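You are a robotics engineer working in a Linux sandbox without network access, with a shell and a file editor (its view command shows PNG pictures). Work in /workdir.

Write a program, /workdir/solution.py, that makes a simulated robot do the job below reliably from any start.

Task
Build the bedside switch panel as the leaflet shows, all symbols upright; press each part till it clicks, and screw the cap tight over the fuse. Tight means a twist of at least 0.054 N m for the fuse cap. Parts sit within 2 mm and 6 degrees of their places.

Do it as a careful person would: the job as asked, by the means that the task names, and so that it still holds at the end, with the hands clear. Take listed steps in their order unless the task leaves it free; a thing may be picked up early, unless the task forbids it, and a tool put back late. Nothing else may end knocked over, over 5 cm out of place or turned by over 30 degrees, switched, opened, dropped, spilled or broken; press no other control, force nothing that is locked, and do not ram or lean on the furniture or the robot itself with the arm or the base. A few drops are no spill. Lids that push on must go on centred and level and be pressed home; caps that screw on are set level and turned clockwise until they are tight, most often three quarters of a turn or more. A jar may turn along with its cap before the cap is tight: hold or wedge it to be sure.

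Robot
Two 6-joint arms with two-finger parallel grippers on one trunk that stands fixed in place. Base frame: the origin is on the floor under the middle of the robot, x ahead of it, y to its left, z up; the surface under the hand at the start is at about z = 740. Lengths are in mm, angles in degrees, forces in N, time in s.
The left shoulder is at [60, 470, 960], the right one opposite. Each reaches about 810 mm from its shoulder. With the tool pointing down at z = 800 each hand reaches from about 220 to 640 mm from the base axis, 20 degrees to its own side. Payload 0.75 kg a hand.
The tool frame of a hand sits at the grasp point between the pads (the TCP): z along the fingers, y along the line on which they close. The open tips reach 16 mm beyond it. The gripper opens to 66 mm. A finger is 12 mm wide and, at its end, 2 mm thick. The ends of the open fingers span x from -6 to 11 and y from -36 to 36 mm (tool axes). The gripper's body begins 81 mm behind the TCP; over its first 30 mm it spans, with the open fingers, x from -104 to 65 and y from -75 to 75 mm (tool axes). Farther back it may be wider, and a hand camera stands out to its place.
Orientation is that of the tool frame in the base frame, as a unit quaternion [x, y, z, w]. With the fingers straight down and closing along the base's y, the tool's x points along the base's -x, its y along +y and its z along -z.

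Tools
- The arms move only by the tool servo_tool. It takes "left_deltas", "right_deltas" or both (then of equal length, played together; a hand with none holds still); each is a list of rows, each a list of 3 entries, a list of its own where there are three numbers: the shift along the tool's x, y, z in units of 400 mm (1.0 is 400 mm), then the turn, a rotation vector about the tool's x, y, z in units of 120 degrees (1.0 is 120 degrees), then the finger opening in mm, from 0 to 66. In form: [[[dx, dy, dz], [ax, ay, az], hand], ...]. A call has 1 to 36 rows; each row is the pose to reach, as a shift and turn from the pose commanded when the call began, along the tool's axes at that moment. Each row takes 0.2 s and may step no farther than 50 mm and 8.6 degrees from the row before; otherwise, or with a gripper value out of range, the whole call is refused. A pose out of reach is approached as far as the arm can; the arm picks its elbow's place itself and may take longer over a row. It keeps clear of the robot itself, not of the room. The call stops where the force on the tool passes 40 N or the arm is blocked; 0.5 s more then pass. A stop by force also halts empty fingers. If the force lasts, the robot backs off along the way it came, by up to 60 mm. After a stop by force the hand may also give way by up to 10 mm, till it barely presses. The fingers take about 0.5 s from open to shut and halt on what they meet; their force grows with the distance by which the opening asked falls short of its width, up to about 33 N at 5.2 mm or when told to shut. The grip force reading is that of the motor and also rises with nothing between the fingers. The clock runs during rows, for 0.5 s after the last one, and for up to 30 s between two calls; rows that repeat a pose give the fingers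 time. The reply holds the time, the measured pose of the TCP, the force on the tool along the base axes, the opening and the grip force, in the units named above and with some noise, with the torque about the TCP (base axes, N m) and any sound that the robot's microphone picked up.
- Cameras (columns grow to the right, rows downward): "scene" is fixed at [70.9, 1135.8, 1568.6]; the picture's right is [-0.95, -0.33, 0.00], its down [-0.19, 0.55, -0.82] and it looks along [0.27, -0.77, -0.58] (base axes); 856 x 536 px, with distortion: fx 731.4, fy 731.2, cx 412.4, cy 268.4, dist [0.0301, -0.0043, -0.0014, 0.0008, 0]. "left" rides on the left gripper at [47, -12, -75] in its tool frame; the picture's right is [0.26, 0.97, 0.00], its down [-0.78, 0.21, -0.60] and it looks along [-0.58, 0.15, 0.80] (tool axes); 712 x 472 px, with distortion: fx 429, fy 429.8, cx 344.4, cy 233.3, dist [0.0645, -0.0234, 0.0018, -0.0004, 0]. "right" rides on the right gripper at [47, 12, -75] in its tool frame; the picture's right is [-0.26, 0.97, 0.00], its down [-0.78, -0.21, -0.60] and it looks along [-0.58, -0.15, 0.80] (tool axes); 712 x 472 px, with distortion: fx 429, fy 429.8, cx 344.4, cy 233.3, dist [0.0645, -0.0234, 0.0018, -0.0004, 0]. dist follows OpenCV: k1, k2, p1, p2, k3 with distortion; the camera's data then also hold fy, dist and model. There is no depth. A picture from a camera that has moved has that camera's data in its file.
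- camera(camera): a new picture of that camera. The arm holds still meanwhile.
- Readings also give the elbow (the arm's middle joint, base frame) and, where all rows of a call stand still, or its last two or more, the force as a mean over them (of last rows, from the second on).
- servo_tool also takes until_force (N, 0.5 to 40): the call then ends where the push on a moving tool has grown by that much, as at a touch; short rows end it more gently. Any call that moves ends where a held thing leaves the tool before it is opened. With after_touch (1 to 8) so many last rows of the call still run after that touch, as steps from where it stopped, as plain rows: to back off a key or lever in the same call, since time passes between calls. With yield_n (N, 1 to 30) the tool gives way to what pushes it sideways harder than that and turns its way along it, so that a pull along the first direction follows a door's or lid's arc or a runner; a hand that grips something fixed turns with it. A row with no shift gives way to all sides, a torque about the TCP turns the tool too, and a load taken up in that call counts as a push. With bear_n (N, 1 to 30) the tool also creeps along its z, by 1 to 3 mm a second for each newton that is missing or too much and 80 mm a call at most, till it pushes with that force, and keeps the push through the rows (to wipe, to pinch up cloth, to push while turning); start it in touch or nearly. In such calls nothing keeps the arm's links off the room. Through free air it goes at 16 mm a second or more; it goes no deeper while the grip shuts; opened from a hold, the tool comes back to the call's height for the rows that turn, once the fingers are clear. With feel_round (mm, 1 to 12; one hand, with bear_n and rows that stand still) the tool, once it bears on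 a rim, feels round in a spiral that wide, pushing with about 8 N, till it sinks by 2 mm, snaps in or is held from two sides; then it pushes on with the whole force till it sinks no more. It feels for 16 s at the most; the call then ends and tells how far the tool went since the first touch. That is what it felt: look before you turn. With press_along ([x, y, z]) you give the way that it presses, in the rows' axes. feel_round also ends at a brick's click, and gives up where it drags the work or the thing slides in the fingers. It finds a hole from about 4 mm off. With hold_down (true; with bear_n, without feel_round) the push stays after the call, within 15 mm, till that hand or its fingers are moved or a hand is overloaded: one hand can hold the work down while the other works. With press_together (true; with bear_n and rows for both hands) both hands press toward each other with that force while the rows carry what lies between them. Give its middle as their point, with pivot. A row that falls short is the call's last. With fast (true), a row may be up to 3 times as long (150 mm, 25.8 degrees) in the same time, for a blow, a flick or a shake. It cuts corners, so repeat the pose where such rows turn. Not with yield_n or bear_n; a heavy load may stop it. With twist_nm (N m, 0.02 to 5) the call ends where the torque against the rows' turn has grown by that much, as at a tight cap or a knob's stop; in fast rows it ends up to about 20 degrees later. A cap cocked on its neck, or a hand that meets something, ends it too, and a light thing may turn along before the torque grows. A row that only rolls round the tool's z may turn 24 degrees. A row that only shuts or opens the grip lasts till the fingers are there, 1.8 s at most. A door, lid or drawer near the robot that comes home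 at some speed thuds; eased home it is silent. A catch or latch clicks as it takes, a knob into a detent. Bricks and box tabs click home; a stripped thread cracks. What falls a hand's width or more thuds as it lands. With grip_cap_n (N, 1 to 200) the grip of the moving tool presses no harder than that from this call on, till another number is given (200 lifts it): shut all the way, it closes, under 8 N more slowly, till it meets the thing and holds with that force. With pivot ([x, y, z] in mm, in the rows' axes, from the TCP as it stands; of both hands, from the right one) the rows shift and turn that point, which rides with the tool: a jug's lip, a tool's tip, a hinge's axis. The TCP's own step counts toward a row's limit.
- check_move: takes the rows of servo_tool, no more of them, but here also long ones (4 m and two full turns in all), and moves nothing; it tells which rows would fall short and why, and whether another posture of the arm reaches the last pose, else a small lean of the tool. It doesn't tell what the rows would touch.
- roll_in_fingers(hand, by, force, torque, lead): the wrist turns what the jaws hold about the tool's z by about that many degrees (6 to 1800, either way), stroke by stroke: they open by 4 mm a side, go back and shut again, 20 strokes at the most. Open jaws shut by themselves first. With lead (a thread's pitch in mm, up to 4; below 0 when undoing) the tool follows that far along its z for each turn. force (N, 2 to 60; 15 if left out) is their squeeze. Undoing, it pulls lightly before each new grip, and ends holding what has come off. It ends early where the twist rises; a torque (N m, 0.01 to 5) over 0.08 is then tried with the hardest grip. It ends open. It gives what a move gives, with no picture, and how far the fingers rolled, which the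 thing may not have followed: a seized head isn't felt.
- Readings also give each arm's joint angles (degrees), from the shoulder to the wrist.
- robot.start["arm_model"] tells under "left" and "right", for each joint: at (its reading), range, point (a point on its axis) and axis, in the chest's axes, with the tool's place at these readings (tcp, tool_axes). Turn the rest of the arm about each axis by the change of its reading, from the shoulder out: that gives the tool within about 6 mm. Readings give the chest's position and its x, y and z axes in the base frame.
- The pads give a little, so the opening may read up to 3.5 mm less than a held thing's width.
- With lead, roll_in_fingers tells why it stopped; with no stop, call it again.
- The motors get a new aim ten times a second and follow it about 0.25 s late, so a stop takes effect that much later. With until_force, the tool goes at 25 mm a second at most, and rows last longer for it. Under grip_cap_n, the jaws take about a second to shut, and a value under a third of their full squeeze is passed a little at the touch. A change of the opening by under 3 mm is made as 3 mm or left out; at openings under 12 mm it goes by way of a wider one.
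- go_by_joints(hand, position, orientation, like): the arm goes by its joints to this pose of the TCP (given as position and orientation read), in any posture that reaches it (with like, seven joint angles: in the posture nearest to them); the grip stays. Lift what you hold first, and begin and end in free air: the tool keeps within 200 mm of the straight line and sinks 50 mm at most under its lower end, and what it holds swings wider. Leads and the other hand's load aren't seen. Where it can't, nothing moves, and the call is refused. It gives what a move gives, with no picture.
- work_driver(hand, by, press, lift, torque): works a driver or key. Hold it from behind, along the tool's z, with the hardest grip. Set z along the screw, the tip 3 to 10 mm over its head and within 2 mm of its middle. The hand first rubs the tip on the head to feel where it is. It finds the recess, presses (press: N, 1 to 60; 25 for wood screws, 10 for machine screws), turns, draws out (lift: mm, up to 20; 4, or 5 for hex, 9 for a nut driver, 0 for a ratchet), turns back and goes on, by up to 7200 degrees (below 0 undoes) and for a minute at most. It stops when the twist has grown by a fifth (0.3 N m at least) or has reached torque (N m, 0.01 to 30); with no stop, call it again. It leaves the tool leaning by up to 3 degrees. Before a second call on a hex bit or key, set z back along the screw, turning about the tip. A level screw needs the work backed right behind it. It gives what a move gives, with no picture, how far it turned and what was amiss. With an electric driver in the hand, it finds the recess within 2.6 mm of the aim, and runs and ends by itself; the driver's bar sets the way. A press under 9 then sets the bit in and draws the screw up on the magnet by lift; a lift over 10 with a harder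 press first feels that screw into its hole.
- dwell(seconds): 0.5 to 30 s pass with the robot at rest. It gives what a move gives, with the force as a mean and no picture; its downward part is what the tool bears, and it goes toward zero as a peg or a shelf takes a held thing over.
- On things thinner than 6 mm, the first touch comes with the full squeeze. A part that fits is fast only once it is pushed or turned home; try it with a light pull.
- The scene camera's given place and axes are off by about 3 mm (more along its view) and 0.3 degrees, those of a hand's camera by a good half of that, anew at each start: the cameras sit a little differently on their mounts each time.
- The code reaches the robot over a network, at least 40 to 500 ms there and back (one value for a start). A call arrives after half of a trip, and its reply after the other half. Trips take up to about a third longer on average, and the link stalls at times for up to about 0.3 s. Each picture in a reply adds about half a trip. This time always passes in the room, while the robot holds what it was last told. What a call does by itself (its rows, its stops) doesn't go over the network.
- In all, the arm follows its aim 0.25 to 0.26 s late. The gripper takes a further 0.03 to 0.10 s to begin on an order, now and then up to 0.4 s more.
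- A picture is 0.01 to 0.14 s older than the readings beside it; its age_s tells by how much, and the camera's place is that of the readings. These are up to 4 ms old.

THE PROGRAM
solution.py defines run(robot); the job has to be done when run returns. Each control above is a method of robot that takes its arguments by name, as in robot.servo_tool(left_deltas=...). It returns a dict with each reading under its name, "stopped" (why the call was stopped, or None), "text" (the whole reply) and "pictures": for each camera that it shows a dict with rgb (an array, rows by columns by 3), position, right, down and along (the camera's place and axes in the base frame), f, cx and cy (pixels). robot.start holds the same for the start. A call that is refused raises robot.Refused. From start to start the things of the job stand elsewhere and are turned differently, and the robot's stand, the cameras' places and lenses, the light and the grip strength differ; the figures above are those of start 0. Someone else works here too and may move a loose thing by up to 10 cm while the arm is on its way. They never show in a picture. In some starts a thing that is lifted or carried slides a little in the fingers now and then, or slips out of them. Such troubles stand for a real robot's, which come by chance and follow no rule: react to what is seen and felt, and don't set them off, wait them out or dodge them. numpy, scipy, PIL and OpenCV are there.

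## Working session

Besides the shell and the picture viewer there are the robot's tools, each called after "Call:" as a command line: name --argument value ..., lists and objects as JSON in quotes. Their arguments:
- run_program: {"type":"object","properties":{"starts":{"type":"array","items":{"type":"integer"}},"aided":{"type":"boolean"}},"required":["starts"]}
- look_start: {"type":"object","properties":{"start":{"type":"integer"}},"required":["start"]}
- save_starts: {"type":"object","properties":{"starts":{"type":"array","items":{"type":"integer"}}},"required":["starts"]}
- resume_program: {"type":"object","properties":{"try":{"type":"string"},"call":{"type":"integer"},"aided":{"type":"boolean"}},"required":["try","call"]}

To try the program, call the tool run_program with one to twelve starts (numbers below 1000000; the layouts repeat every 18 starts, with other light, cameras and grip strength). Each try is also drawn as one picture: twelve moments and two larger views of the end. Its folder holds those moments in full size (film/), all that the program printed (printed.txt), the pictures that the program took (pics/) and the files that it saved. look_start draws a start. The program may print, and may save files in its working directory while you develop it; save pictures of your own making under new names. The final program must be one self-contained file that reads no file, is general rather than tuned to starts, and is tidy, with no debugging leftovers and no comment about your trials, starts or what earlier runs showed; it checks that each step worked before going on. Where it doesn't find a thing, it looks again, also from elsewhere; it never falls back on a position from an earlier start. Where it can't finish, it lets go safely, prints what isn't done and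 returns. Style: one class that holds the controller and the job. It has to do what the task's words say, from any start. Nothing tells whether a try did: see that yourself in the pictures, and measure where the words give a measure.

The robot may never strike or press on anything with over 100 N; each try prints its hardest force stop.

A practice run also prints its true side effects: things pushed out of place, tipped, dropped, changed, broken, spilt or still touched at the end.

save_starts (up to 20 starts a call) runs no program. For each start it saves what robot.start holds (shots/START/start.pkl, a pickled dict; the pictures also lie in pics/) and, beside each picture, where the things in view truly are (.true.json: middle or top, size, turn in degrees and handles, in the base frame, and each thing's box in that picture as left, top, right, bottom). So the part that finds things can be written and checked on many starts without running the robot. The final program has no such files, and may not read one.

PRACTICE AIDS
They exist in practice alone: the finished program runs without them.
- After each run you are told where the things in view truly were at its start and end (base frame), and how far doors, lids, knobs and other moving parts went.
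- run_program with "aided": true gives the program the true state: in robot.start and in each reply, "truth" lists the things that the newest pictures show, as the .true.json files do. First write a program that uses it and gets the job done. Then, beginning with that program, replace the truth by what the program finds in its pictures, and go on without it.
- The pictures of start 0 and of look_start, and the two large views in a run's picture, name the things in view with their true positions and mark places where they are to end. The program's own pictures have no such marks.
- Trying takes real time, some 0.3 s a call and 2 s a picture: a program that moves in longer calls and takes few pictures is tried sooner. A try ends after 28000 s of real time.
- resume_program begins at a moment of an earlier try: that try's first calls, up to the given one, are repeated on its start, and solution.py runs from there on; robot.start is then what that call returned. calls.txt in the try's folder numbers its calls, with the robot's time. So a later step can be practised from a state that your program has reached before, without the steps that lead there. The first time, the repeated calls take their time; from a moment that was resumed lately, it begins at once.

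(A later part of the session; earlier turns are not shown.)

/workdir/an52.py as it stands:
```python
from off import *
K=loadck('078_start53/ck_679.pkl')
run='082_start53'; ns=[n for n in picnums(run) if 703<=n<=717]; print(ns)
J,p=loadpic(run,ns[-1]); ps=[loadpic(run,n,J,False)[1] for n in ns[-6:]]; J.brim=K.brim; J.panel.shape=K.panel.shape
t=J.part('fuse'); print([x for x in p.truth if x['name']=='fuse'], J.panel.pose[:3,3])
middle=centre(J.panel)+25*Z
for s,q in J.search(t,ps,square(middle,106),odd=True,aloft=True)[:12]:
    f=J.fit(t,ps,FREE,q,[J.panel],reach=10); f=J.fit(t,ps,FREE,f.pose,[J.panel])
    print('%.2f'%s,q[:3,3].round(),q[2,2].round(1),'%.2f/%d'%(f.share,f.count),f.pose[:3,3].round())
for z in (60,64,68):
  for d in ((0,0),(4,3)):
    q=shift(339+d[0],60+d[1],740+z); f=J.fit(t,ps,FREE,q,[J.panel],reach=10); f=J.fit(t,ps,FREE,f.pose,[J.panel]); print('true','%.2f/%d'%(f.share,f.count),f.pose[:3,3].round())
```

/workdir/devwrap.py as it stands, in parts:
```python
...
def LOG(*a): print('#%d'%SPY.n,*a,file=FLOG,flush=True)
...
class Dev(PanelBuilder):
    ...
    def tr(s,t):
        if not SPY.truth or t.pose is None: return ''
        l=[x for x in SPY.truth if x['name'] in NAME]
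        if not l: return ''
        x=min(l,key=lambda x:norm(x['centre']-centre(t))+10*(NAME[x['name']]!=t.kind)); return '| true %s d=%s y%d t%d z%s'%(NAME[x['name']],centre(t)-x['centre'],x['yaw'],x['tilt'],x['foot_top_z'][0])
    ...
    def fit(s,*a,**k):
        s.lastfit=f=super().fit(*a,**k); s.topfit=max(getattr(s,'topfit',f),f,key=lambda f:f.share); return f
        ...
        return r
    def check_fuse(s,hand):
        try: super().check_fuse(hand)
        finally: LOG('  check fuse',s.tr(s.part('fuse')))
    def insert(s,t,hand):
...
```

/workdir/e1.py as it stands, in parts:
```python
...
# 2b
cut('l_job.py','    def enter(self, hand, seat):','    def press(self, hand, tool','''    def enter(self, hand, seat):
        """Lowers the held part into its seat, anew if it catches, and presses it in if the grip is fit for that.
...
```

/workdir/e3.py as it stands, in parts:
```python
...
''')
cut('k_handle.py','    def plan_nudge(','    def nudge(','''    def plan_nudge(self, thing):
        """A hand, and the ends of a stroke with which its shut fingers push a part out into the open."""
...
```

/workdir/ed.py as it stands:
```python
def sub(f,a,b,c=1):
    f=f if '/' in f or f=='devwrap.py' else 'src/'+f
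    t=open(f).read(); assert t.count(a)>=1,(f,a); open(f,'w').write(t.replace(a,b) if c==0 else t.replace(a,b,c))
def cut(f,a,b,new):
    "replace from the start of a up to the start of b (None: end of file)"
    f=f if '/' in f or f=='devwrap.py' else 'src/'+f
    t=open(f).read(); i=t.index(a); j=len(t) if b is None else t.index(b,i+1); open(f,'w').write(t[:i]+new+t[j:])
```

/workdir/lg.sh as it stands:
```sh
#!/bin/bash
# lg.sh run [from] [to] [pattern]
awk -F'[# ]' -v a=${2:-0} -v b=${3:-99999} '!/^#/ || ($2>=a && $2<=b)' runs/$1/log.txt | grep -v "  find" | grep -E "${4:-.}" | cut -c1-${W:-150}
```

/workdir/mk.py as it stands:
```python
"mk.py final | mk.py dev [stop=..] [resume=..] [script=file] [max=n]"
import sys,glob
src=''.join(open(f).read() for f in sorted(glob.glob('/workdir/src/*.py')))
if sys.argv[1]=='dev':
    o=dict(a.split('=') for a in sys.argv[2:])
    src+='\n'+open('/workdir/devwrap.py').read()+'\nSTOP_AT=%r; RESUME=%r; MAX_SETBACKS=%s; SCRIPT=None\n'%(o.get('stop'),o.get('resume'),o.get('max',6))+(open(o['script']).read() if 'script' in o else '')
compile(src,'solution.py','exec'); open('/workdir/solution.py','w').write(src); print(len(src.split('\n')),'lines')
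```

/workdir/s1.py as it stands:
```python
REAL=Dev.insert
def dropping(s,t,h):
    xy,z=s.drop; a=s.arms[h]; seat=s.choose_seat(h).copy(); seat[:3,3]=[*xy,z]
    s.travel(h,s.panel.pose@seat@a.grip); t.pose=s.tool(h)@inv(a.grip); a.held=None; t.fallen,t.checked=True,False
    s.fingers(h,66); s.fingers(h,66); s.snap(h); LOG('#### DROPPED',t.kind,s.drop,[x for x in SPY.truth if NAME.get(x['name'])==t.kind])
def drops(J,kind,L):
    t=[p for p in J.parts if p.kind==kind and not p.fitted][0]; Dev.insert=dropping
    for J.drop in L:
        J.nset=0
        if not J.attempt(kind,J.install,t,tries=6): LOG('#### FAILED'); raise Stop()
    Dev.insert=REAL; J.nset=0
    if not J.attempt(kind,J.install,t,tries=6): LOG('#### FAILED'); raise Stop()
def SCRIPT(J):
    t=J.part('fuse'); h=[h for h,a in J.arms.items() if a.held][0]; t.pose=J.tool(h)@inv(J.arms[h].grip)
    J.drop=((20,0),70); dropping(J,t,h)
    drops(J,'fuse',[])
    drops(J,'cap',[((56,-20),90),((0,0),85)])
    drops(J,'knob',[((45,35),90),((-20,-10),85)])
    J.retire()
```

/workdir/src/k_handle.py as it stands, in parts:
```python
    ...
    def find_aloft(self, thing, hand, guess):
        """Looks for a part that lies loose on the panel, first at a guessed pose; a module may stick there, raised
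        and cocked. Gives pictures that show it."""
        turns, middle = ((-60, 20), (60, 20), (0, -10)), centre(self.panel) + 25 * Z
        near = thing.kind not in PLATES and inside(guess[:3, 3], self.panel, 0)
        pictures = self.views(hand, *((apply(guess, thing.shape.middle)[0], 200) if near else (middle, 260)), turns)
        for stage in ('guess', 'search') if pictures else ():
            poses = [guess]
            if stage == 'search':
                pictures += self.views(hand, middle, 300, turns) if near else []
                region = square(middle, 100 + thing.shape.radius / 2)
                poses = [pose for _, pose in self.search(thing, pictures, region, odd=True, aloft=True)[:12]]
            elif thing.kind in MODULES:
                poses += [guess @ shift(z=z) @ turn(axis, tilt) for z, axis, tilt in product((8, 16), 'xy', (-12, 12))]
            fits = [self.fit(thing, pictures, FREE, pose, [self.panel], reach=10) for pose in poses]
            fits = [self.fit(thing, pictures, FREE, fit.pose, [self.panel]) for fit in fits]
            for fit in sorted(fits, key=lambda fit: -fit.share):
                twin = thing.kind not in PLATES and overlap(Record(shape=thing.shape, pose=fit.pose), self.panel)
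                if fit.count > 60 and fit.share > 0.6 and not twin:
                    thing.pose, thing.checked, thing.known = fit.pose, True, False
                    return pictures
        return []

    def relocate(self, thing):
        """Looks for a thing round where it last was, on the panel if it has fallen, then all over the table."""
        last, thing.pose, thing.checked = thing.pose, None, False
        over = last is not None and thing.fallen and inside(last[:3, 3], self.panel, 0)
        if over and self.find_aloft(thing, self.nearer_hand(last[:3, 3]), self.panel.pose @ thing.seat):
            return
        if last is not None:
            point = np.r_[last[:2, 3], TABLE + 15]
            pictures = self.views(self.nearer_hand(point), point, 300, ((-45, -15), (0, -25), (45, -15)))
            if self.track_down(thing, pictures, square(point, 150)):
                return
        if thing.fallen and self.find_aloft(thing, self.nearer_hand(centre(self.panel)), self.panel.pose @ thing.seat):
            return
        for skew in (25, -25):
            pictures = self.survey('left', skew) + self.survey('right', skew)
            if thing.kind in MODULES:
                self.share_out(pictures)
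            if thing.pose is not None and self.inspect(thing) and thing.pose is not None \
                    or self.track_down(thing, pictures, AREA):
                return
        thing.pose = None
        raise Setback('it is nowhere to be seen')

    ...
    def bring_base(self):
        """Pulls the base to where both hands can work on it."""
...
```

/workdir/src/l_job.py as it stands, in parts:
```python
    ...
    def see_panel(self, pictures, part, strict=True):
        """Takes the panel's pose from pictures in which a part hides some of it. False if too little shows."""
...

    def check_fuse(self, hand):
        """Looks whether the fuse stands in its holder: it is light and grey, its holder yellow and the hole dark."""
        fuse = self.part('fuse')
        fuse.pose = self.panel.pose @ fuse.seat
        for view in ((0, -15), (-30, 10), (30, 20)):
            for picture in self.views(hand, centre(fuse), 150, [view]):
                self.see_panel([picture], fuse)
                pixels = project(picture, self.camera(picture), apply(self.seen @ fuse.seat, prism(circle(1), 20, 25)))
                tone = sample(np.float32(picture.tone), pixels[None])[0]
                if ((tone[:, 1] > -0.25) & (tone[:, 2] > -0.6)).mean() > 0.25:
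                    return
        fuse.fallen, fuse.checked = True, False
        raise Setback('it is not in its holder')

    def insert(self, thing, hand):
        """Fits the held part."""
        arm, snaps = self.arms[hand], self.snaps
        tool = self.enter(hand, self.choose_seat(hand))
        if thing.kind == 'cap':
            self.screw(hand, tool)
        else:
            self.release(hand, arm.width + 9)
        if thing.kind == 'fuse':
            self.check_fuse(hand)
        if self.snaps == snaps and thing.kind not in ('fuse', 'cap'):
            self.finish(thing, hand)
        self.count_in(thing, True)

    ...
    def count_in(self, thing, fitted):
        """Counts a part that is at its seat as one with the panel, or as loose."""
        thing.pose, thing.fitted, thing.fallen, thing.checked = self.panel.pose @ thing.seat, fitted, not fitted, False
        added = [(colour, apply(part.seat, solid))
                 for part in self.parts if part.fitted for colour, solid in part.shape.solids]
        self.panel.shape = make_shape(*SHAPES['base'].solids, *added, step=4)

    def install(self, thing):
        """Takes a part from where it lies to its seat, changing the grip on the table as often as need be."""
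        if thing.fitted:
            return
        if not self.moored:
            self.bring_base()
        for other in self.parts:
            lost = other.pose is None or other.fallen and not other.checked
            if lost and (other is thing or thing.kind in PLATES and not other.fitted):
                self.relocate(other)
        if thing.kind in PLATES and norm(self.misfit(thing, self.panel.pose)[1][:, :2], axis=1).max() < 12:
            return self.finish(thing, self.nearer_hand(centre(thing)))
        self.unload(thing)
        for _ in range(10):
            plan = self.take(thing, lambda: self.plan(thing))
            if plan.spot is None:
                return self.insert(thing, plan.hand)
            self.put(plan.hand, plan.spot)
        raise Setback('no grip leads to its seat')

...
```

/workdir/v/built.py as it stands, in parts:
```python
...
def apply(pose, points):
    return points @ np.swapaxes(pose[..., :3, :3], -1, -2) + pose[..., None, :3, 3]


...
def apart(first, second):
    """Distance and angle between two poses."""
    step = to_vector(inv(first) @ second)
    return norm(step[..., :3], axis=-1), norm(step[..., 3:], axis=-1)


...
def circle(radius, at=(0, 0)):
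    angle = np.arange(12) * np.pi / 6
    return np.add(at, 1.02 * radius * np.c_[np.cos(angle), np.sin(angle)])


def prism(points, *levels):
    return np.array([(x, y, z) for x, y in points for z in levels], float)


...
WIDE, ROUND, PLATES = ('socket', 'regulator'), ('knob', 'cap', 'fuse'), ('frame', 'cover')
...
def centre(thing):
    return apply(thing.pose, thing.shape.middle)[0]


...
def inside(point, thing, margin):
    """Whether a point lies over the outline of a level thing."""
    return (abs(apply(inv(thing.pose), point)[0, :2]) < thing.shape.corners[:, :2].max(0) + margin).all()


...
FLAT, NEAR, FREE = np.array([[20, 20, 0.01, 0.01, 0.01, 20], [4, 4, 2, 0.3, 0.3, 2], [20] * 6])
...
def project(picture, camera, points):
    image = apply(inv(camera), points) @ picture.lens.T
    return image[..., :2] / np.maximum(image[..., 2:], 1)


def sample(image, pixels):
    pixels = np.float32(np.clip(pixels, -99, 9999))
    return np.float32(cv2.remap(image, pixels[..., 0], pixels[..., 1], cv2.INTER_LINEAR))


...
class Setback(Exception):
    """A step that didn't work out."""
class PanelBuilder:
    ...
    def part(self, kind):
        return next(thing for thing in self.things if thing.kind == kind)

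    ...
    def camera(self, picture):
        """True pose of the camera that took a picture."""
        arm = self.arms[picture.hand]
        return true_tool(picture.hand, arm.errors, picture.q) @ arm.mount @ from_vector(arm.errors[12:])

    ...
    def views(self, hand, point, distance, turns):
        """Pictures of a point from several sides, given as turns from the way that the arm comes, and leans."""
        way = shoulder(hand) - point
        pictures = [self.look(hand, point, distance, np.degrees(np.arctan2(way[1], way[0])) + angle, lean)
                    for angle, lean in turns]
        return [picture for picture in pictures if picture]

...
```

```bash
cd /workdir && cat src/b_shapes.py
```

```text
# ---------------------------------------------------------------- shapes: unions of convex solids


def outline(width, length, corner=0.0, at=(0, 0)):
    """Corners of a rectangle, cut off by this much."""
    return [(at[0] + sx * (width / 2 - dx), at[1] + sy * (length / 2 - dy))
            for sx in (-1, 1) for sy in (-1, 1) for dx, dy in {(corner, 0), (0, corner)}]


def circle(radius, at=(0, 0)):
    angle = np.arange(12) * np.pi / 6
    return np.add(at, 1.02 * radius * np.c_[np.cos(angle), np.sin(angle)])


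def prism(points, *levels):
    return np.array([(x, y, z) for x, y in points for z in levels], float)


def box(x, y, z):
    return prism([(a, b) for a in x for b in y], *z)


def walls(width, length, corner, inner_x, inner_y, z):
    """Four solids round a rectangular hole."""
    outer = outline(width, length, corner)
    ends = [[p for p in outer if p[0] * s > 0] + [(s * inner_x, -length / 2), (s * inner_x, length / 2)]
            for s in (-1, 1)]
    return [prism(end, *z) for end in ends] + \
           [box((-inner_x, inner_x), (s * inner_y, s * length / 2), z) for s in (-1, 1)]


def make_shape(*groups, step=2.5):
    """A shape from (colour, solid, ...) groups: its planes, its corners and points along its edges."""
    solids = [(colour, solid) for colour, *members in groups for solid in members]
    planes, edges = np.tile([0, 0, 1e-6, -1.0], (len(solids), 14, 1)), []
    for k, (_, corners) in enumerate(solids):
        hull = ConvexHull(corners)
        own = hull.equations[np.unique(hull.equations.round(3), axis=0, return_index=True)[1]]
        planes[k, :len(own)] = own
        for i, j in zip(*np.nonzero(hull.neighbors > np.arange(len(hull.simplices))[:, None])):
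            first, second = hull.equations[[i, hull.neighbors[i, j]], :3]
            start, end = corners[np.delete(hull.simplices[i], j)]
            if first @ second < 0.999 and norm(end - start) > 1.2:
                count = max(1, int(norm(end - start) / step))
                edges += [(start + (end - start) * (n + 0.5) / count, (end - start) / norm(end - start), first, second)
                          for n in range(count)]
    points, along, first, second = np.moveaxis(np.array(edges), 1, 0)
    filled = sum(depth_in(planes, points + 0.2 * way) > 0.001
                 for way in (first - second, second - first, first + second))
    keep = filled % 2 == 0  # an outer or an inner edge, not a mere joint between two solids
    corners = np.vstack([solid for _, solid in solids])
    return Record(solids=solids, planes=planes, corners=corners, middle=(corners.min(0) + corners.max(0)) / 2,
                  radius=norm(np.ptp(corners, axis=0)) / 2, points=points[keep], along=along[keep],
                  faces=np.stack([first, second], 1)[keep])


def depth_in(planes, points):
    """How deep the points lie in the solids; below zero about how far outside."""
    return -(points @ planes[:, :, :3].reshape(-1, 3).T + planes[:, :, 3].ravel()) \
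        .reshape(len(points), len(planes), -1).max(2).min(1)


def cast(planes, origins, ways, shrink=0.0):
    """How far each ray runs till it enters each solid (inf if it does not)."""
    height = np.einsum('spk,nk->nsp', planes[..., :3], origins) + planes[..., 3] + shrink
    rate = np.einsum('spk,nk->nsp', planes[..., :3], ways) + 1e-9
    enter = np.where(rate < 0, -height / rate, 0).max(2)
    leave = np.where(rate > 0, -height / rate, np.inf).min(2)
    return np.where(enter < leave, enter, np.inf)


PITCH, ROW, FACE = 22.5, 35.0, 30.8
BASE_SWING = 120.0  # about how far from its middle the table's friction holds the base


def module_shape(width, colour, *extra):
    body = np.vstack([prism(outline(width - 6.3, 36.2), 0), prism(outline(width - 2.5, 40), 2.5, 21)])
    return make_shape(('dark', body), (colour, prism(outline(width, 44.8), 21, FACE)), *extra)


def switch_shape(colour):
    rocker = np.vstack([prism(outline(19.7, 41.8), FACE), box((-9.85, 9.85), [-20.9], [FACE + 3.9]),
                        box((-9.85, 9.85), [20.9], [FACE + 0.7])])
    return module_shape(21.8, colour, (colour, rocker))


def frame_shape():
    z = (5, 10.6)
    bars = [box((s * (x - 1), s * (x + 1)), (s * 14.5, s * 55.5), z) for s in (-1, 1) for x in (-45, -22.5, 0, 22.5)]
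    arrow = prism([(-12, -58.5), (12, -58.5), (0, -72)], 10.6, 10.9)
    lips = [box((-60, 60), (s * 65, s * 67), (0, 5)) for s in (-1, 1)]
    return make_shape(('slate', *walls(198, 148, 3, 66.5, 55.5, z), box((-66.5, 66.5), (-14.5, 14.5), z), *bars, *lips),
                      ('yellow', arrow), step=5)


def cover_shape():
    z = (4, 9.6)
    return make_shape(('gold', *walls(206, 156, 4, 68.5, 58.25, z), box((-68.5, 68.5), (-11.75, 11.75), z),
                       *walls(206, 156, 4, 99, 75, (0, 4))), step=4)


def base_shape():
    gland = apply(shift(0, -74, 31) @ turn('x', 90), prism(circle(11), 0, 13))
    return make_shape(('brown', prism(outline(216, 172, 2), 0, 15.5)), ('black', gland),
                      ('cream', *walls(198, 148, 3, 95, 70, (15.5, 52)), box((-95, 95), (-70, 70), (15.5, 19))), step=6)


SHAPES = {
    'base': base_shape(), 'frame': frame_shape(), 'cover': cover_shape(),
    'block': make_shape(('wood', prism(outline(64, 112), 0, 10)), step=5),
    'light': switch_shape('white'), 'lamp': switch_shape('grey'), 'cooling': switch_shape('blue'),
    'privacy': switch_shape('red'), 'housekeeping': switch_shape('green'),
    'charger': module_shape(21.8, 'sooty'), 'socket': module_shape(44.5, 'white'),
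    'holder': module_shape(21.8, 'yellow', ('yellow', prism(circle(5.5), FACE, 36))),
    'regulator': module_shape(44.5, 'white', ('white', prism(circle(3), FACE, 42))),
    'knob': make_shape(('steel', prism(circle(11.5), 0, 15)), step=1.5),
    'cap': make_shape(('black', prism(circle(8.6), 0, 19)), step=1.5),
    'fuse': make_shape(('steel', prism(circle(2.55), 0, 5), prism(circle(2.3), 1, 24), prism(circle(2.55), 20, 25)),
                       step=1.2),
}
BULK = make_shape(('cream', prism(outline(212, 162), 0, 75)), step=50)  # the room that the built panel takes
HALO = make_shape(('cream', prism(circle(60), 0, 2)), step=50)  # the room that is kept free round a part

ROCKERS = ('light', 'lamp', 'cooling', 'privacy', 'housekeeping')
NARROW = ROCKERS + ('charger', 'holder')
WIDE, ROUND, PLATES = ('socket', 'regulator'), ('knob', 'cap', 'fuse'), ('frame', 'cover')
MODULES, FLOORS = NARROW + WIDE, PLATES + ('block',)
SMALL = MODULES + ('knob', 'cap')


def new_thing(kind, seat=None, pose=None):
    """pose: where it is believed to be; checked: seen from near by; known: its face has been read."""
    return Record(kind=kind, shape=SHAPES[kind], seat=seat, pose=pose, checked=False, known=False, fallen=False,
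                  fitted=False)


def top(kind):
    """How high a kind of part is at its middle."""
    return SHAPES[kind].corners[:, 2].max() - 1.6 * (kind in ROCKERS)


def centre(thing):
    return apply(thing.pose, thing.shape.middle)[0]


def facing_up(thing):
    """A thing's pose; a round one's spun so that its x points up if it lies."""
    return thing.pose @ turn('z', np.degrees(np.arctan2(thing.pose[2, 1], thing.pose[2, 0])) * (thing.kind in ROUND))


def resting(shape, tilt):
    """The pose in which a shape, tilted so, lies on a level top, centred over the origin."""
    return shift(*-apply(tilt, shape.middle)[0, :2], -apply(tilt, shape.corners)[:, 2].min()) @ tilt


def symmetries(thing):
    """The turns that leave a small part's outline as it is."""
    if thing.kind in ROUND:
        return shift(*thing.shape.middle) @ turn('y', np.array([0, 180])) @ shift(*-thing.shape.middle)
    return turn('z', np.arange(0, 360, 90 if thing.kind in WIDE else 180))


def rests(thing, odd=False):
    """The ways in which a thing may be lying; odd adds those after a fall."""
    tilts = [np.eye(4)]
    if thing.kind in NARROW + ('knob', 'cap') or odd and thing.kind in WIDE + ROUND:
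        tilts.append(turn('y', -90 if thing.kind in ROUND else -86))
    if odd and thing.kind in MODULES:
        tilts += [turn('x', 86), turn('x', 180)]
    if thing.kind == 'knob':
        tilts.append(turn('y', -35))
    return [resting(thing.shape, tilt) for tilt in tilts]


def top_view(shape, pose, xs, ys):
    """Height and solid number of a shape's top over a grid; the height is -inf beside it."""
    origins = np.stack(np.meshgrid(xs, ys, [2000.0], indexing='ij'), -1).reshape(-1, 3)
    hits = cast(shape.planes, apply(inv(pose), origins), np.tile(-pose[2, :3], (len(origins), 1)))
    return (2000 - hits.min(1)).reshape(len(xs), -1), hits.argmin(1).reshape(len(xs), -1)


def overlap(first, second):
    """Whether two things would share their room."""
    return any(depth_in(b.shape.planes, apply(inv(b.pose) @ a.pose, (a.shape.middle + a.shape.corners) / 2)).max() > 0
               for a, b in ((first, second), (second, first)) if a.shape.radius < 2.5 * b.shape.radius)


def hides(thing, points, eye):
    """Which of some points a thing hides from an eye."""
    points, eye = apply(inv(thing.pose), points), apply(inv(thing.pose), eye)
    return np.isfinite(cast(thing.shape.planes, points, unit(eye - points))).any(1)


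def inside(point, thing, margin):
    """Whether a point lies over the outline of a level thing."""
    return (abs(apply(inv(thing.pose), point)[0, :2]) < thing.shape.corners[:, :2].max(0) + margin).all()


# Bars by which the plates can be held: their turn, distance from the middle, width, places along them, greatest lean.
WINDOWS = (-33.75, -11.25, 11.25, 33.75)
BARS = {'frame': [(0, 0, 29, WINDOWS, 24), (0, 64.75, 18.5, WINDOWS, 24), (90, 82.75, 32.5, (-30, 30), 36)],
        'cover': [(0, 0, 23.5, WINDOWS, 36), (0, 68.1, 19.75, WINDOWS, 36), (90, 85.75, 34.5, (-26, 26), 36)]}


def grips(kind):
    """Ways to hold a part: the tool's pose on it, the width between the fingers, and whether it can be fitted so."""
    ways = []
    if kind == 'base':
        for side, along, bearing, lean in product(range(4), range(-78, 79, 13), (0, 180), (0, -18, 18, 33)):
            if abs(along) < (80, 55)[side % 2] and (side or abs(along) > 25):
                tip = [along, (-72, -97)[side % 2], 38]
                ways.append((turn('z', 90 * side) @ tool_at(tip, bearing, lean), 4, False))
    elif kind in PLATES:
        for spin, across, width, alongs, steepest in BARS[kind]:
            for side, along, bearing, lean in product((1, -1)[:1 + (across > 0)], alongs, (0, 180), range(-36, 37, 12)):
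                tip = [along + (1 if bearing else -1) * (1 + lean / 10), side * across,
                       (4.5 if kind == 'frame' else 5.8) + max(0, abs(lean) - 12) / 12]
                if abs(lean) <= steepest:
                    ways.append((turn('z', spin) @ tool_at(tip, bearing, lean), width, abs(lean) < 30))
    elif kind in MODULES:
        for spin, tilt, bearing in product((0, 90), (0, 10, 20, 30, 41, 46, 65, 86, 110, 131, 135, 180), (0, 180)):
            for sign in (1, -1)[:1 + (0 < tilt < 180)]:
                height, beyond = (26 + tilt / 12, 2) if tilt <= 30 else (26, 3 if tilt % 90 < 60 else 5)
                height -= 3 * (60 < tilt < 120)  # so that the fingers don't stand out past the face
                width = 21.8 if spin and kind in NARROW else 44.8
                if tilt > 120:  # by its body, since it may lie on its face
                    height, width = 11, width - (2.5 if spin else 4.8)
                pose = shift(z=height) @ turn('z', spin) @ turn('y', sign * tilt) @ tool_at(-beyond * Z, bearing)
                ways.append((pose, width, not spin and tilt <= 30))
        for spin, bearing, lean in product(range(0, 360, 90), (90, 270), (0, -20, 20, -35, 35)):  # from face to foot
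            pose = shift(z=top(kind) / 2) @ turn('z', spin) @ turn('y', 90)
            beyond = -8 if spin % 180 or kind in WIDE else 3
            ways.append((pose @ tool_at(-beyond * Z, bearing, lean), top(kind), False))
    else:
        width, _, length = np.ptp(SHAPES[kind].corners, axis=0) / [1.02, 1, 1]
        height, steepest = {'knob': (8.5, 25), 'cap': (11, 0), 'fuse': (21, 49)}[kind]
        for spin, tilt, beyond in product(range(0, 360, 30), (0, 12, 25, 41, 49, 68, 90, 131, 139, 180), (4, 1.5)):
            for sign in (1, -1)[:1 + (0 < tilt < 180)]:
                pose = shift(z=height if tilt <= 90 else length - height) @ turn('z', spin) @ turn('y', sign * tilt)
                ways.append((pose @ tool_at(-beyond * Z, 0), width, tilt <= steepest and (beyond > 2 or tilt > 40)))
        for bearing, lean in product((90, 270), (0, -20, 20, -32, 32, -44, 44)):
            ways.append((shift(z=length / 2) @ turn('y', 90) @ tool_at(-Z, bearing, lean), length, False))
        for tilt in (41, 45) if kind == 'fuse' else ():  # where it lies, by the corners of the fingers
            ways.append((shift(-1.3, 0, 22.5) @ turn('y', tilt) @ tool_at(0 * Z, 180) @ shift(x=-7), width, True))
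    poses, widths, fits = map(np.array, zip(*ways))
    hidden = (poses[:, 2, 0] + 0.4).clip(0) * 3 * (kind == 'fuse')  # it shows best to a camera that is leant down
    return Record(poses=poses, widths=widths, fits=fits, hidden=hidden)


# ---------------------------------------------------------------- the leaflet


def slot(column, row, above=0.0):
    return shift((column - 2.5) * PITCH, row * ROW, 36.6 + above)


LEAFLET = [('frame', shift(z=47)), ('light', slot(0, 1)), ('light', slot(1, 1)), ('lamp', slot(2, 1)),
           ('cooling', slot(3, 1)), ('regulator', slot(4.5, 1)), ('socket', slot(0.5, -1)), ('charger', slot(2, -1)),
           ('privacy', slot(3, -1)), ('housekeeping', slot(4, -1)), ('holder', slot(5, -1)), ('cover', shift(z=53.6)),
           ('fuse', slot(5, -1, 22)), ('cap', slot(5, -1, 31.7)), ('knob', slot(4.5, 1, 32))]

# Heights over its seat: at which a part is looked at, at which it is lined up, and to which it must then sink.
STAGES = {'frame': (22, [9], [1]), 'module': (44, [37, 24], [17, 10]), 'cover': (28, [19, 14], [11]),
          'fuse': (24, [17], [11, 8.5, 6, 2]), 'cap': (26, [18, 8], [4]), 'knob': (24, [14], [6, 2])}
# Where it is aimed, try by try: toward the shoulder, since a touch drives the hand outward, and across that.
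AIMS = [(1.2, 0), (1.8, -0.5), (2, 0.5), (0.3, 0), (1, -1.2), (1, 1.2), (2.7, -1), (2.7, 1),
        (1.5, 0), (3, 0), (0, -1), (0, 1), (1.8, -2), (1.8, 2), (-0.8, 0), (1.5, -0.5)]
# The forces down and across with which it is wiggled where it catches.
WIGGLES = {'module': [(6, 4), (6, 6)], 'fuse': [(2, 4), (3, 5)], 'cap': [(2, 4), (6, 4), (6, 4)],
           'knob': [(2, 4), (3, 6), (6, 5)]}

# What tells a part and which way is up: how its marks stand out in tone, their radius, and their places.
# On a coloured face, where glare can turn dark print light, any fine pattern counts.
DARKER, LIGHTER, YELLOWER, PATTERN = -Z, Z, -Y, 0 * Z
MARKS = {'light': (YELLOWER, 3, [(0, 7.8, 32.4)]), 'lamp': (DARKER, 3, [(0, 10, 32.4)]),
         'cooling': (PATTERN, 3, [(0, 7.3, 32.4)]), 'privacy': (PATTERN, 5.5, [(0, 7.5, 32.4)]),
         'housekeeping': (PATTERN, 5, [(0, 7.5, 32.4)]), 'charger': (LIGHTER, 3, [(0, 11.5, FACE)]),
         'holder': (PATTERN, 2.5, [(0, -15.5, FACE)]),
         'socket': (DARKER, 2.2, [(0, 12.5, FACE), (-9.6, -9, FACE), (9.6, -9, FACE)]),
         'regulator': (DARKER, 1.5, [(0, 17.9, FACE), (13.7, 11.5, FACE), (17.6, -3.1, FACE)]),
         'knob': (DARKER, 2.5, [(0, 0, 0)]), 'cap': (DARKER, 3.5, [(0, 0, 0)])}
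```

```bash
cd /workdir && cat src/j_plan.py; grep -n "def overlap" -A14 src/*.py | cut -d- -f3- ; grep -n "def inside" -A6 src/*.py | cut -d- -f3-
```

```text
    # ------------------------------------------------------------ planning

    def site(self):
        """The pose at which the panel is built up."""
        return self.panel.pose if self.berth is None else self.berth

    def seats(self, thing, panel):
        """The poses in which a part sits right on the panel."""
        spins = {'cover': (0, 180)}.get(thing.kind, range(0, 360, 15) if thing.kind in ROUND else (0,))
        return panel[..., None, :, :] @ thing.seat @ turn('z', np.array(spins))

    def fitting_efforts(self, thing, ways, panel):
        """The effort of fitting a part, for each hand and grip."""
        poses = self.seats(thing, panel)[..., None, :, :] @ ways.poses[ways.fits]
        efforts = np.full((2, *panel.shape[:-2], len(ways.fits)), np.inf)
        efforts[..., ways.fits] = [2 * self.effort(hand, poses).min(-2) for hand in SIDE]
        return efforts + ways.hidden

    def grip_efforts(self, thing, ways, poses, terrain):
        """The effort of taking or leaving a thing at each pose, for each hand and grip."""
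        tools = poses[:, None] @ ways.poses
        level = abs(tools[..., 2, 1]) < 0.2
        openings = np.broadcast_to(np.minimum(ways.widths + 15, 66), level.shape)
        efforts = np.full((2, *level.shape), np.inf)
        efforts[:, level] = [1 + self.effort(hand, tools[level], openings[level], terrain) for hand in SIDE]
        off_centre, endwise = norm(ways.poses[:, :2, 3], axis=-1) / 40, abs(ways.poses[:, 2, 1]) > 0.9
        return efforts + off_centre * (thing.kind in PLATES) + 1.5 * endwise * (thing.kind in MODULES)

    def accessible(self, thing, among=None):
        """Whether some grip on a part is free, with all other things about or just these."""
        terrain = self.terrain(thing, among)
        return np.isfinite(self.grip_efforts(thing, grips(thing.kind), facing_up(thing)[None], terrain)).any()

    def fixtures(self):
        """The things that are never set aside."""
        return [thing for thing in self.others(None) if thing.kind not in SMALL + PLATES]

    def hindrance(self, thing):
        """A part that keeps the fingers from another and can itself be taken, if there is one."""
        among = self.fixtures()
        near = [other for other in self.others(thing) if other.kind in SMALL + PLATES]
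        near.sort(key=lambda other: (other.kind in SMALL, -norm(centre(other) - centre(thing))))
        for other in near if self.accessible(thing, [t for t in among if t is not thing]) else []:
            if self.accessible(thing, [t for t in (*among, other) if t is not thing]):
                among.append(other)
            elif self.accessible(other):
                return other
        return None

    def poised(self, tools):
        """What speaks for each hand and grip: that the hand hovers over it already, and has not missed with it."""
        def near(pose, distance, angle):
            return np.less(np.transpose(apart(pose, tools)), (distance, angle)).all(-1)

        return np.array([0.4 * near(self.tool(hand), 150, 25) - 1.5 * sum(near(tool, 8, 8) for tool in arm.missed)
                         for hand, arm in self.arms.items()])

    def places(self, thing, terrain):
        """Poses in which a thing can be put down on the mat, and what speaks against each."""
        blocked = (terrain.heights > 0) | ~self.mat | self.lane
        gaps = ndimage.distance_transform_edt(~blocked) * 2.5
        spots = np.array(list(product(np.arange(280, 660, 15), np.arange(-590, 600, 15), [TABLE])))
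        spots = spots[gaps[cells(spots)] > np.ptp(thing.shape.corners, axis=0)[:2].min() / 2 + 12]
        detour = (norm(spots - centre(thing), axis=1) + 0.5 * norm(spots - self.site()[:3, 3], axis=1)) / 600
        detour += 0.6 * np.exp(-(gaps[cells(spots)] - thing.shape.radius).clip(0) / 15)
        chosen, noise = [], np.random.default_rng(self.setbacks).uniform(0, 0.1 * self.setbacks, len(spots))
        for index in np.argsort(detour + noise):
            if len(chosen) < 50 and all(norm(spots[index] - spots[k]) > 14 + len(chosen) for k in chosen):
                chosen.append(index)
        side, up = 90 if thing.kind in ROUND else 86, thing.pose[2, :3]
        tilts = [np.eye(4)] if thing.kind in PLATES else list(turn('y', np.array([0, -side, side])))
        if up[2] < -0.7 or abs(up[1]) > 0.7:  # on its face or on its end, it may have to be moved as it lies
            tilts.append(turn('x', 180 if up[2] < -0.7 else side * np.sign(up[1])))
        turns = np.array([turn('z', yaw) @ resting(thing.shape, tilt) for yaw in range(0, 360, 20) for tilt in tilts])
        poses = (shift(*spots[chosen].T)[:, None] @ turns).reshape(-1, 4, 4)
        free = gaps[cells(apply(poses, foot_points(thing.shape)))].min(-1) > 10
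        free &= np.greater(np.transpose(apart(thing.pose, poses)), (20, 15)).any(1)
        lying = abs(poses[:, 2, 2]) < 0.5
        unsteady = 2 * ~lying if thing.kind == 'fuse' else lying * (1 if thing.kind in ROUND else 0.1)
        return poses[free], (np.repeat(detour[chosen], len(turns)) + unsteady)[free]

    def plan(self, thing, aside=()):
        """The next grip on a part, and where to put it down with it (None: it can be fitted with that grip).
        aside: room that the part has to make, as things."""
        ways, terrain, thing.pose = grips(thing.kind), self.terrain(thing), facing_up(thing)
        taking = self.grip_efforts(thing, ways, thing.pose[None], terrain)[:, 0] - self.poised(thing.pose @ ways.poses)
        taking += np.random.default_rng(self.setbacks).uniform(0, 0.4 * self.setbacks, taking.shape)
        holding = self.fitting_efforts(thing, ways, self.site())
        total, spot = taking + holding, None
        if aside or total.min() > 3.2:
            terrain = self.terrain(among=[*self.others(thing), *aside])
            poses, drawback = self.places(thing, terrain)
            efforts = np.concatenate([self.grip_efforts(thing, ways, some, terrain)
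                                      for some in np.array_split(poses, 12)], 1)
            for _ in range(6):
                onward = efforts + (drawback + (efforts + holding[:, None]).min((0, 2)).clip(max=30))[:, None]
                holding = np.minimum(holding, onward.min(1, initial=np.inf))
            if len(poses) and (aside or (taking + onward.min(1)).min() < total.min()):
                total, spot = taking + onward.min(1), poses[onward.argmin(1)]
        if not np.isfinite(total.min()) or aside and spot is None:
            self.blocked = thing
            raise Setback('there is no way to take it')
        side, way = np.unravel_index(total.argmin(), total.shape)
        return Record(hand=list(SIDE)[side], grip=ways.poses[way], width=ways.widths[way],
                      spot=None if spot is None else spot[side, way])

    def crossings(self, poses, blocked):
        """How many points round the foot of the base lie on the blocked part of a map, at each pose."""
        foot = self.panel.shape.points[self.panel.shape.points[:, 2] < 1] * [1.08, 1.1, 1]
        return blocked[cells(apply(poses, foot))].sum(-1)

    def floors(self):
        """Map of the loose plates and the fuse's block."""
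        return stamp([thing for thing in self.others(None) if thing.kind in FLOORS]) > 0

    def berth_efforts(self, berths):
        """The effort of fitting all parts with the base at each of these poses."""
        cost = np.zeros(len(berths))
        for thing in [thing for thing in self.parts if not thing.fitted]:
            ways = grips(thing.kind)
            ways.fits &= thing.kind not in ROUND or abs(ways.poses[:, 1, 1] - 1) < 1e-6
            ways.fits &= norm(ways.poses[:, :2, 3], axis=-1) < 50
            efforts = self.fitting_efforts(thing, ways, berths).min(-1)
            right = int(thing.kind == 'fuse' or thing.pose is not None and thing.pose[1, 3] < 0)
            cost += np.minimum(efforts[right], efforts[1 - right] + (30 if thing.kind in ('fuse', *PLATES) else 2.5))
        return cost

    def choose_berth(self):
        """A place for the base at which both arms reach all seats, with little in the way."""
        turned = wrap(-90 - heading(self.panel.pose)) * np.array([0, 0.5, 1])
        berths = np.array([shift(x, y, TABLE) @ turn('z', heading(self.panel.pose) + angle)
                           for x, y, angle in product(range(350, 460, 15), range(-60, 140, 15), turned)])
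        distance, angle = apart(self.panel.pose, berths)
        cost = self.berth_efforts(berths) + distance / 150 + angle / 40
        fixed = (self.clutter > 8) | ~self.mat | self.floors()
        small = [thing for thing in self.others(None) if thing.kind in SMALL]
        places = np.array([centre(thing) for thing in small]).reshape(-1, 3)
        bother = np.array([0.7 if self.accessible(thing, self.fixtures()) else 8.0 for thing in small])
        for index in np.nonzero(np.isfinite(cost))[0]:
            way = np.array([between(self.panel.pose, berths[index], share) for share in np.linspace(0.2, 1, 5)])
            swept = (abs(apply(inv(way), places)[..., :2]) < (140, 118)).all(-1).any(0)
            cost[index] += 0.7 * self.crossings(way, fixed).sum() + bother[swept].sum()
        return berths[cost.argmin()]

src/b_shapes.py:182:def overlap(first, second):
    """Whether two things would share their room."""
    return any(depth_in(b.shape.planes, apply(inv(b.pose) @ a.pose, (a.shape.middle + a.shape.corners) / 2)).max() > 0
               for a, b in ((first, second), (second, first)) if a.shape.radius < 2.5 * b.shape.radius)


def hides(thing, points, eye):
    """Which of some points a thing hides from an eye."""
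    points, eye = apply(inv(thing.pose), points), apply(inv(thing.pose), eye)
    return np.isfinite(cast(thing.shape.planes, points, unit(eye - points))).any(1)


def inside(point, thing, margin):
    """Whether a point lies over the outline of a level thing."""
    return (abs(apply(inv(thing.pose), point)[0, :2]) < thing.shape.corners[:, :2].max(0) + margin).all()
src/b_shapes.py:194:def inside(point, thing, margin):
    """Whether a point lies over the outline of a level thing."""
    return (abs(apply(inv(thing.pose), point)[0, :2]) < thing.shape.corners[:, :2].max(0) + margin).all()


# Bars by which the plates can be held: their turn, distance from the middle, width, places along them, greatest lean.
WINDOWS = (-33.75, -11.25, 11.25, 33.75)
```

```bash
cd /workdir && python3 - <<'E'
from ed import *
sub('k_handle.py',"""            fits = [self.fit(thing, pictures, FREE, pose, [self.panel], reach=10) for pose in poses]
            fits = [self.fit(thing, pictures, FREE, fit.pose, [self.panel]) for fit in fits]
""","""            hiding = [] if thing.kind in ROUND else [self.panel]
            fits = [self.fit(thing, pictures, FREE, pose, hiding, reach=10) for pose in poses]
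            fits = [self.fit(thing, pictures, FREE, fit.pose, hiding) for fit in fits]
""")
sub('k_handle.py',"""        over = last is not None and thing.fallen and inside(last[:3, 3], self.panel, 0)
""","""        over = last is not None and thing.fallen and inside(last[:3, 3], self.panel, 0) and self.setbacks % 4 < 3
""")
cut('l_job.py','    def check_fuse(self, hand):','    def insert(self, thing, hand):','''    def fuse_is_in(self, hand):
        """Looks whether the fuse stands in its holder: it is light and grey, its holder yellow and the hole dark."""
        fuse = self.part('fuse')
        fuse.pose = self.panel.pose @ fuse.seat
        for view in ((0, -15), (-30, 10), (30, 20)):
            for picture in self.views(hand, centre(fuse), 150, [view]):
                self.see_panel([picture], fuse)
                pixels = project(picture, self.camera(picture), apply(self.seen @ fuse.seat, prism(circle(1), 20, 25)))
                tone = sample(np.float32(picture.tone), pixels[None])[0]
                if ((tone[:, 1] > -0.25) & (tone[:, 2] > -0.6)).mean() > 0.25:
                    return True
        fuse.fallen, fuse.checked = True, False
        return False

''')
sub('l_job.py',"""        if thing.kind == 'fuse':
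            self.check_fuse(hand)
""","""        if thing.kind == 'fuse' and not self.fuse_is_in(hand):
            raise Setback('it is not in its holder')
""")
sub('l_job.py',"""            self.bring_base()
        for other in self.parts:
""","""            self.bring_base()
        if thing.kind == 'fuse' and thing.fallen and thing.pose is not None and not thing.checked \\
                and apart(thing.pose, self.panel.pose @ thing.seat)[0] < 35 and self.fuse_is_in('right'):
            return self.count_in(thing, True)
        for other in self.parts:
""")
E
grep -n "def insert" -B3 -A14 src/l_job.py | head -30
python3 - <<'E'
s=open('/workdir/devwrap.py').read()
s=s.replace("""    def check_fuse(s,hand):
        try: super().check_fuse(hand)
        finally: LOG('  check fuse',s.tr(s.part('fuse')))""","""    def fuse_is_in(s,hand):
        r=super().fuse_is_in(hand); LOG('  check fuse',r,s.tr(s.part('fuse'))); return r""")
open('/workdir/devwrap.py','w').write(s)
E
sed -i 's/,\[J.panel\]/,[]/g' an52.py; python3 an52.py | head -14;  python3 mk.py dev resume=078_start53/ck_679.pkl script=s1.py
```

```text
234-        fuse.fallen, fuse.checked = True, False
235-        return False
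236-
237:    def insert(self, thing, hand):
238-        """Fits the held part."""
239-        arm, snaps = self.arms[hand], self.snaps
240-        tool = self.enter(hand, self.choose_seat(hand))
241-        if thing.kind == 'cap':
242-            self.screw(hand, tool)
243-        else:
244-            self.release(hand, arm.width + 9)
245-        if thing.kind == 'fuse' and not self.fuse_is_in(hand):
246-            raise Setback('it is not in its holder')
247-        if self.snaps == snaps and thing.kind not in ('fuse', 'cap'):
248-            self.finish(thing, hand)
249-        self.count_in(thing, True)
250-
251-    def finish(self, thing, hand):
[703, 706, 708, 710, 712, 714, 716]
[{'name': 'fuse', 'centre': [339.0, 60.0, 817.0], 'size': [5.0, 5.0, 25.0], 'yaw': -122.0, 'tilt': 0, 'foot_top_z': [804.0, 829.0]}] [347.26  81.27 740.  ]
0.75 [342.  63. 805.] 1.0 0.80/444 [344.  63. 804.]
0.74 [384. 144. 808.] 0.0 0.58/289 [385. 145. 806.]
0.73 [390. 143. 808.] 0.0 0.51/278 [389. 144. 806.]
0.72 [336. 151. 808.] 0.0 0.47/227 [339. 150. 806.]
0.72 [332. 105. 808.] 0.0 0.51/257 [334. 106. 808.]
0.71 [280. 130. 805.] 1.0 0.24/180 [273. 131. 807.]
0.70 [398.  14. 808.] 0.0 0.57/456 [397.  12. 807.]
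0.70 [397.  54. 808.] 0.0 0.57/366 [401.  53. 806.]
0.70 [380.  53. 808.] 0.0 0.53/401 [382.  57. 807.]
0.69 [376.  15. 808.] 0.0 0.56/458 [377.  13. 807.]
0.69 [317. 149. 808.] 0.0 0.44/224 [321. 152. 804.]
0.68 [279. 115. 805.] 1.0 0.30/207 [268. 112. 804.]
2315 lines
```

```bash
cd /workdir && python3 - <<'E'
from ed import *
sub('k_handle.py',"if fit.count > 60 and fit.share > 0.6 and not twin:","if fit.count > 60 and fit.share > (0.65 if thing.kind == 'fuse' else 0.6) and not twin:")
E
python3 mk.py dev resume=078_start53/ck_679.pkl script=s1.py
```

```text
2315 lines
```

Call:
resume_program --try "078_start53" --call 679 --aided true

```text
start 53: the program ran to its end; ended at 2321 s after 598 calls; force stops 0; side effects: none; picture: runs/083_start53/film.png
truly, at the start (base frame, mm): switch panel base middle [519.0, 149.0, 766.0], turned -95.0 degrees; fuse middle [380.0, -177.0, 756.0], turned -99.0 degrees; grid frame middle [601.0, 420.0, 745.0], turned -98.0 degrees; light switch middle [284.0, 357.0, 751.0], turned -59.0 degrees; light switch middle [371.0, 127.0, 751.0], turned -2.0 degrees; lamp switch middle [337.0, 192.0, 751.0], turned 163.0 degrees; cooling switch middle [295.0, 107.0, 751.0], turned -9.0 degrees; fan regulator middle [343.0, 24.0, 761.0], turned -126.0 degrees; socket module middle [437.0, 311.0, 755.0], turned 94.0 degrees; charger module middle [314.0, -271.0, 751.0], turned 119.0 degrees; privacy switch middle [331.0, 268.0, 751.0], turned 177.0 degrees; housekeeping switch middle [459.0, 443.0, 751.0], turned 56.0 degrees; fuse holder middle [367.0, 369.0, 751.0], turned 18.0 degrees; fuse cap middle [454.0, -125.0, 749.0], turned -177.0 degrees; cover plate middle [579.0, -92.0, 745.0], turned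 -95.0 degrees; regulator knob middle [334.0, -155.0, 757.0], turned 106.0 degrees
truly, at the end (base frame, mm): switch panel base middle [341.0, 79.0, 766.0], turned -96.0 degrees; light switch middle [380.0, 109.0, 795.0], turned -96.0 degrees; light switch middle [382.0, 131.0, 795.0], turned -96.0 degrees; lamp switch middle [377.0, 86.0, 795.0], turned -96.0 degrees; cooling switch middle [375.0, 64.0, 795.0], turned -96.0 degrees; fan regulator middle [372.0, 30.0, 798.0], turned -96.0 degrees; socket module middle [311.0, 127.0, 793.0], turned -96.0 degrees; charger module middle [308.0, 93.0, 793.0], turned -96.0 degrees; privacy switch middle [305.0, 71.0, 795.0], turned -96.0 degrees; housekeeping switch middle [303.0, 49.0, 795.0], turned -96.0 degrees; fuse holder middle [301.0, 26.0, 795.0], turned -96.0 degrees; fuse cap middle [301.0, 26.0, 818.0], turned -80.0 degrees; cover plate middle [341.0, 79.0, 799.0], turned -96.0 degrees; regulator knob middle [342.0, 97.0, 816.0], turned 102.0 degrees; vane middle [327.0, -432.0, 778.0], turned -90.0 degrees; vane middle [407.0, -432.0, 778.0], turned -90.0 degrees
knob it could not be made out
knob it could not be made out
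knob it could not be made out
knob it could not be made out
knob it could not be made out
knob it could not be made out
stopped
```

```bash
cd /workdir && W=190 ./lg.sh 083_start53 679 1400 '####\|====\|aloft\|observe\|SETBACK\|plan\|check\|turned' | head -120
```

```text
(no output)
```

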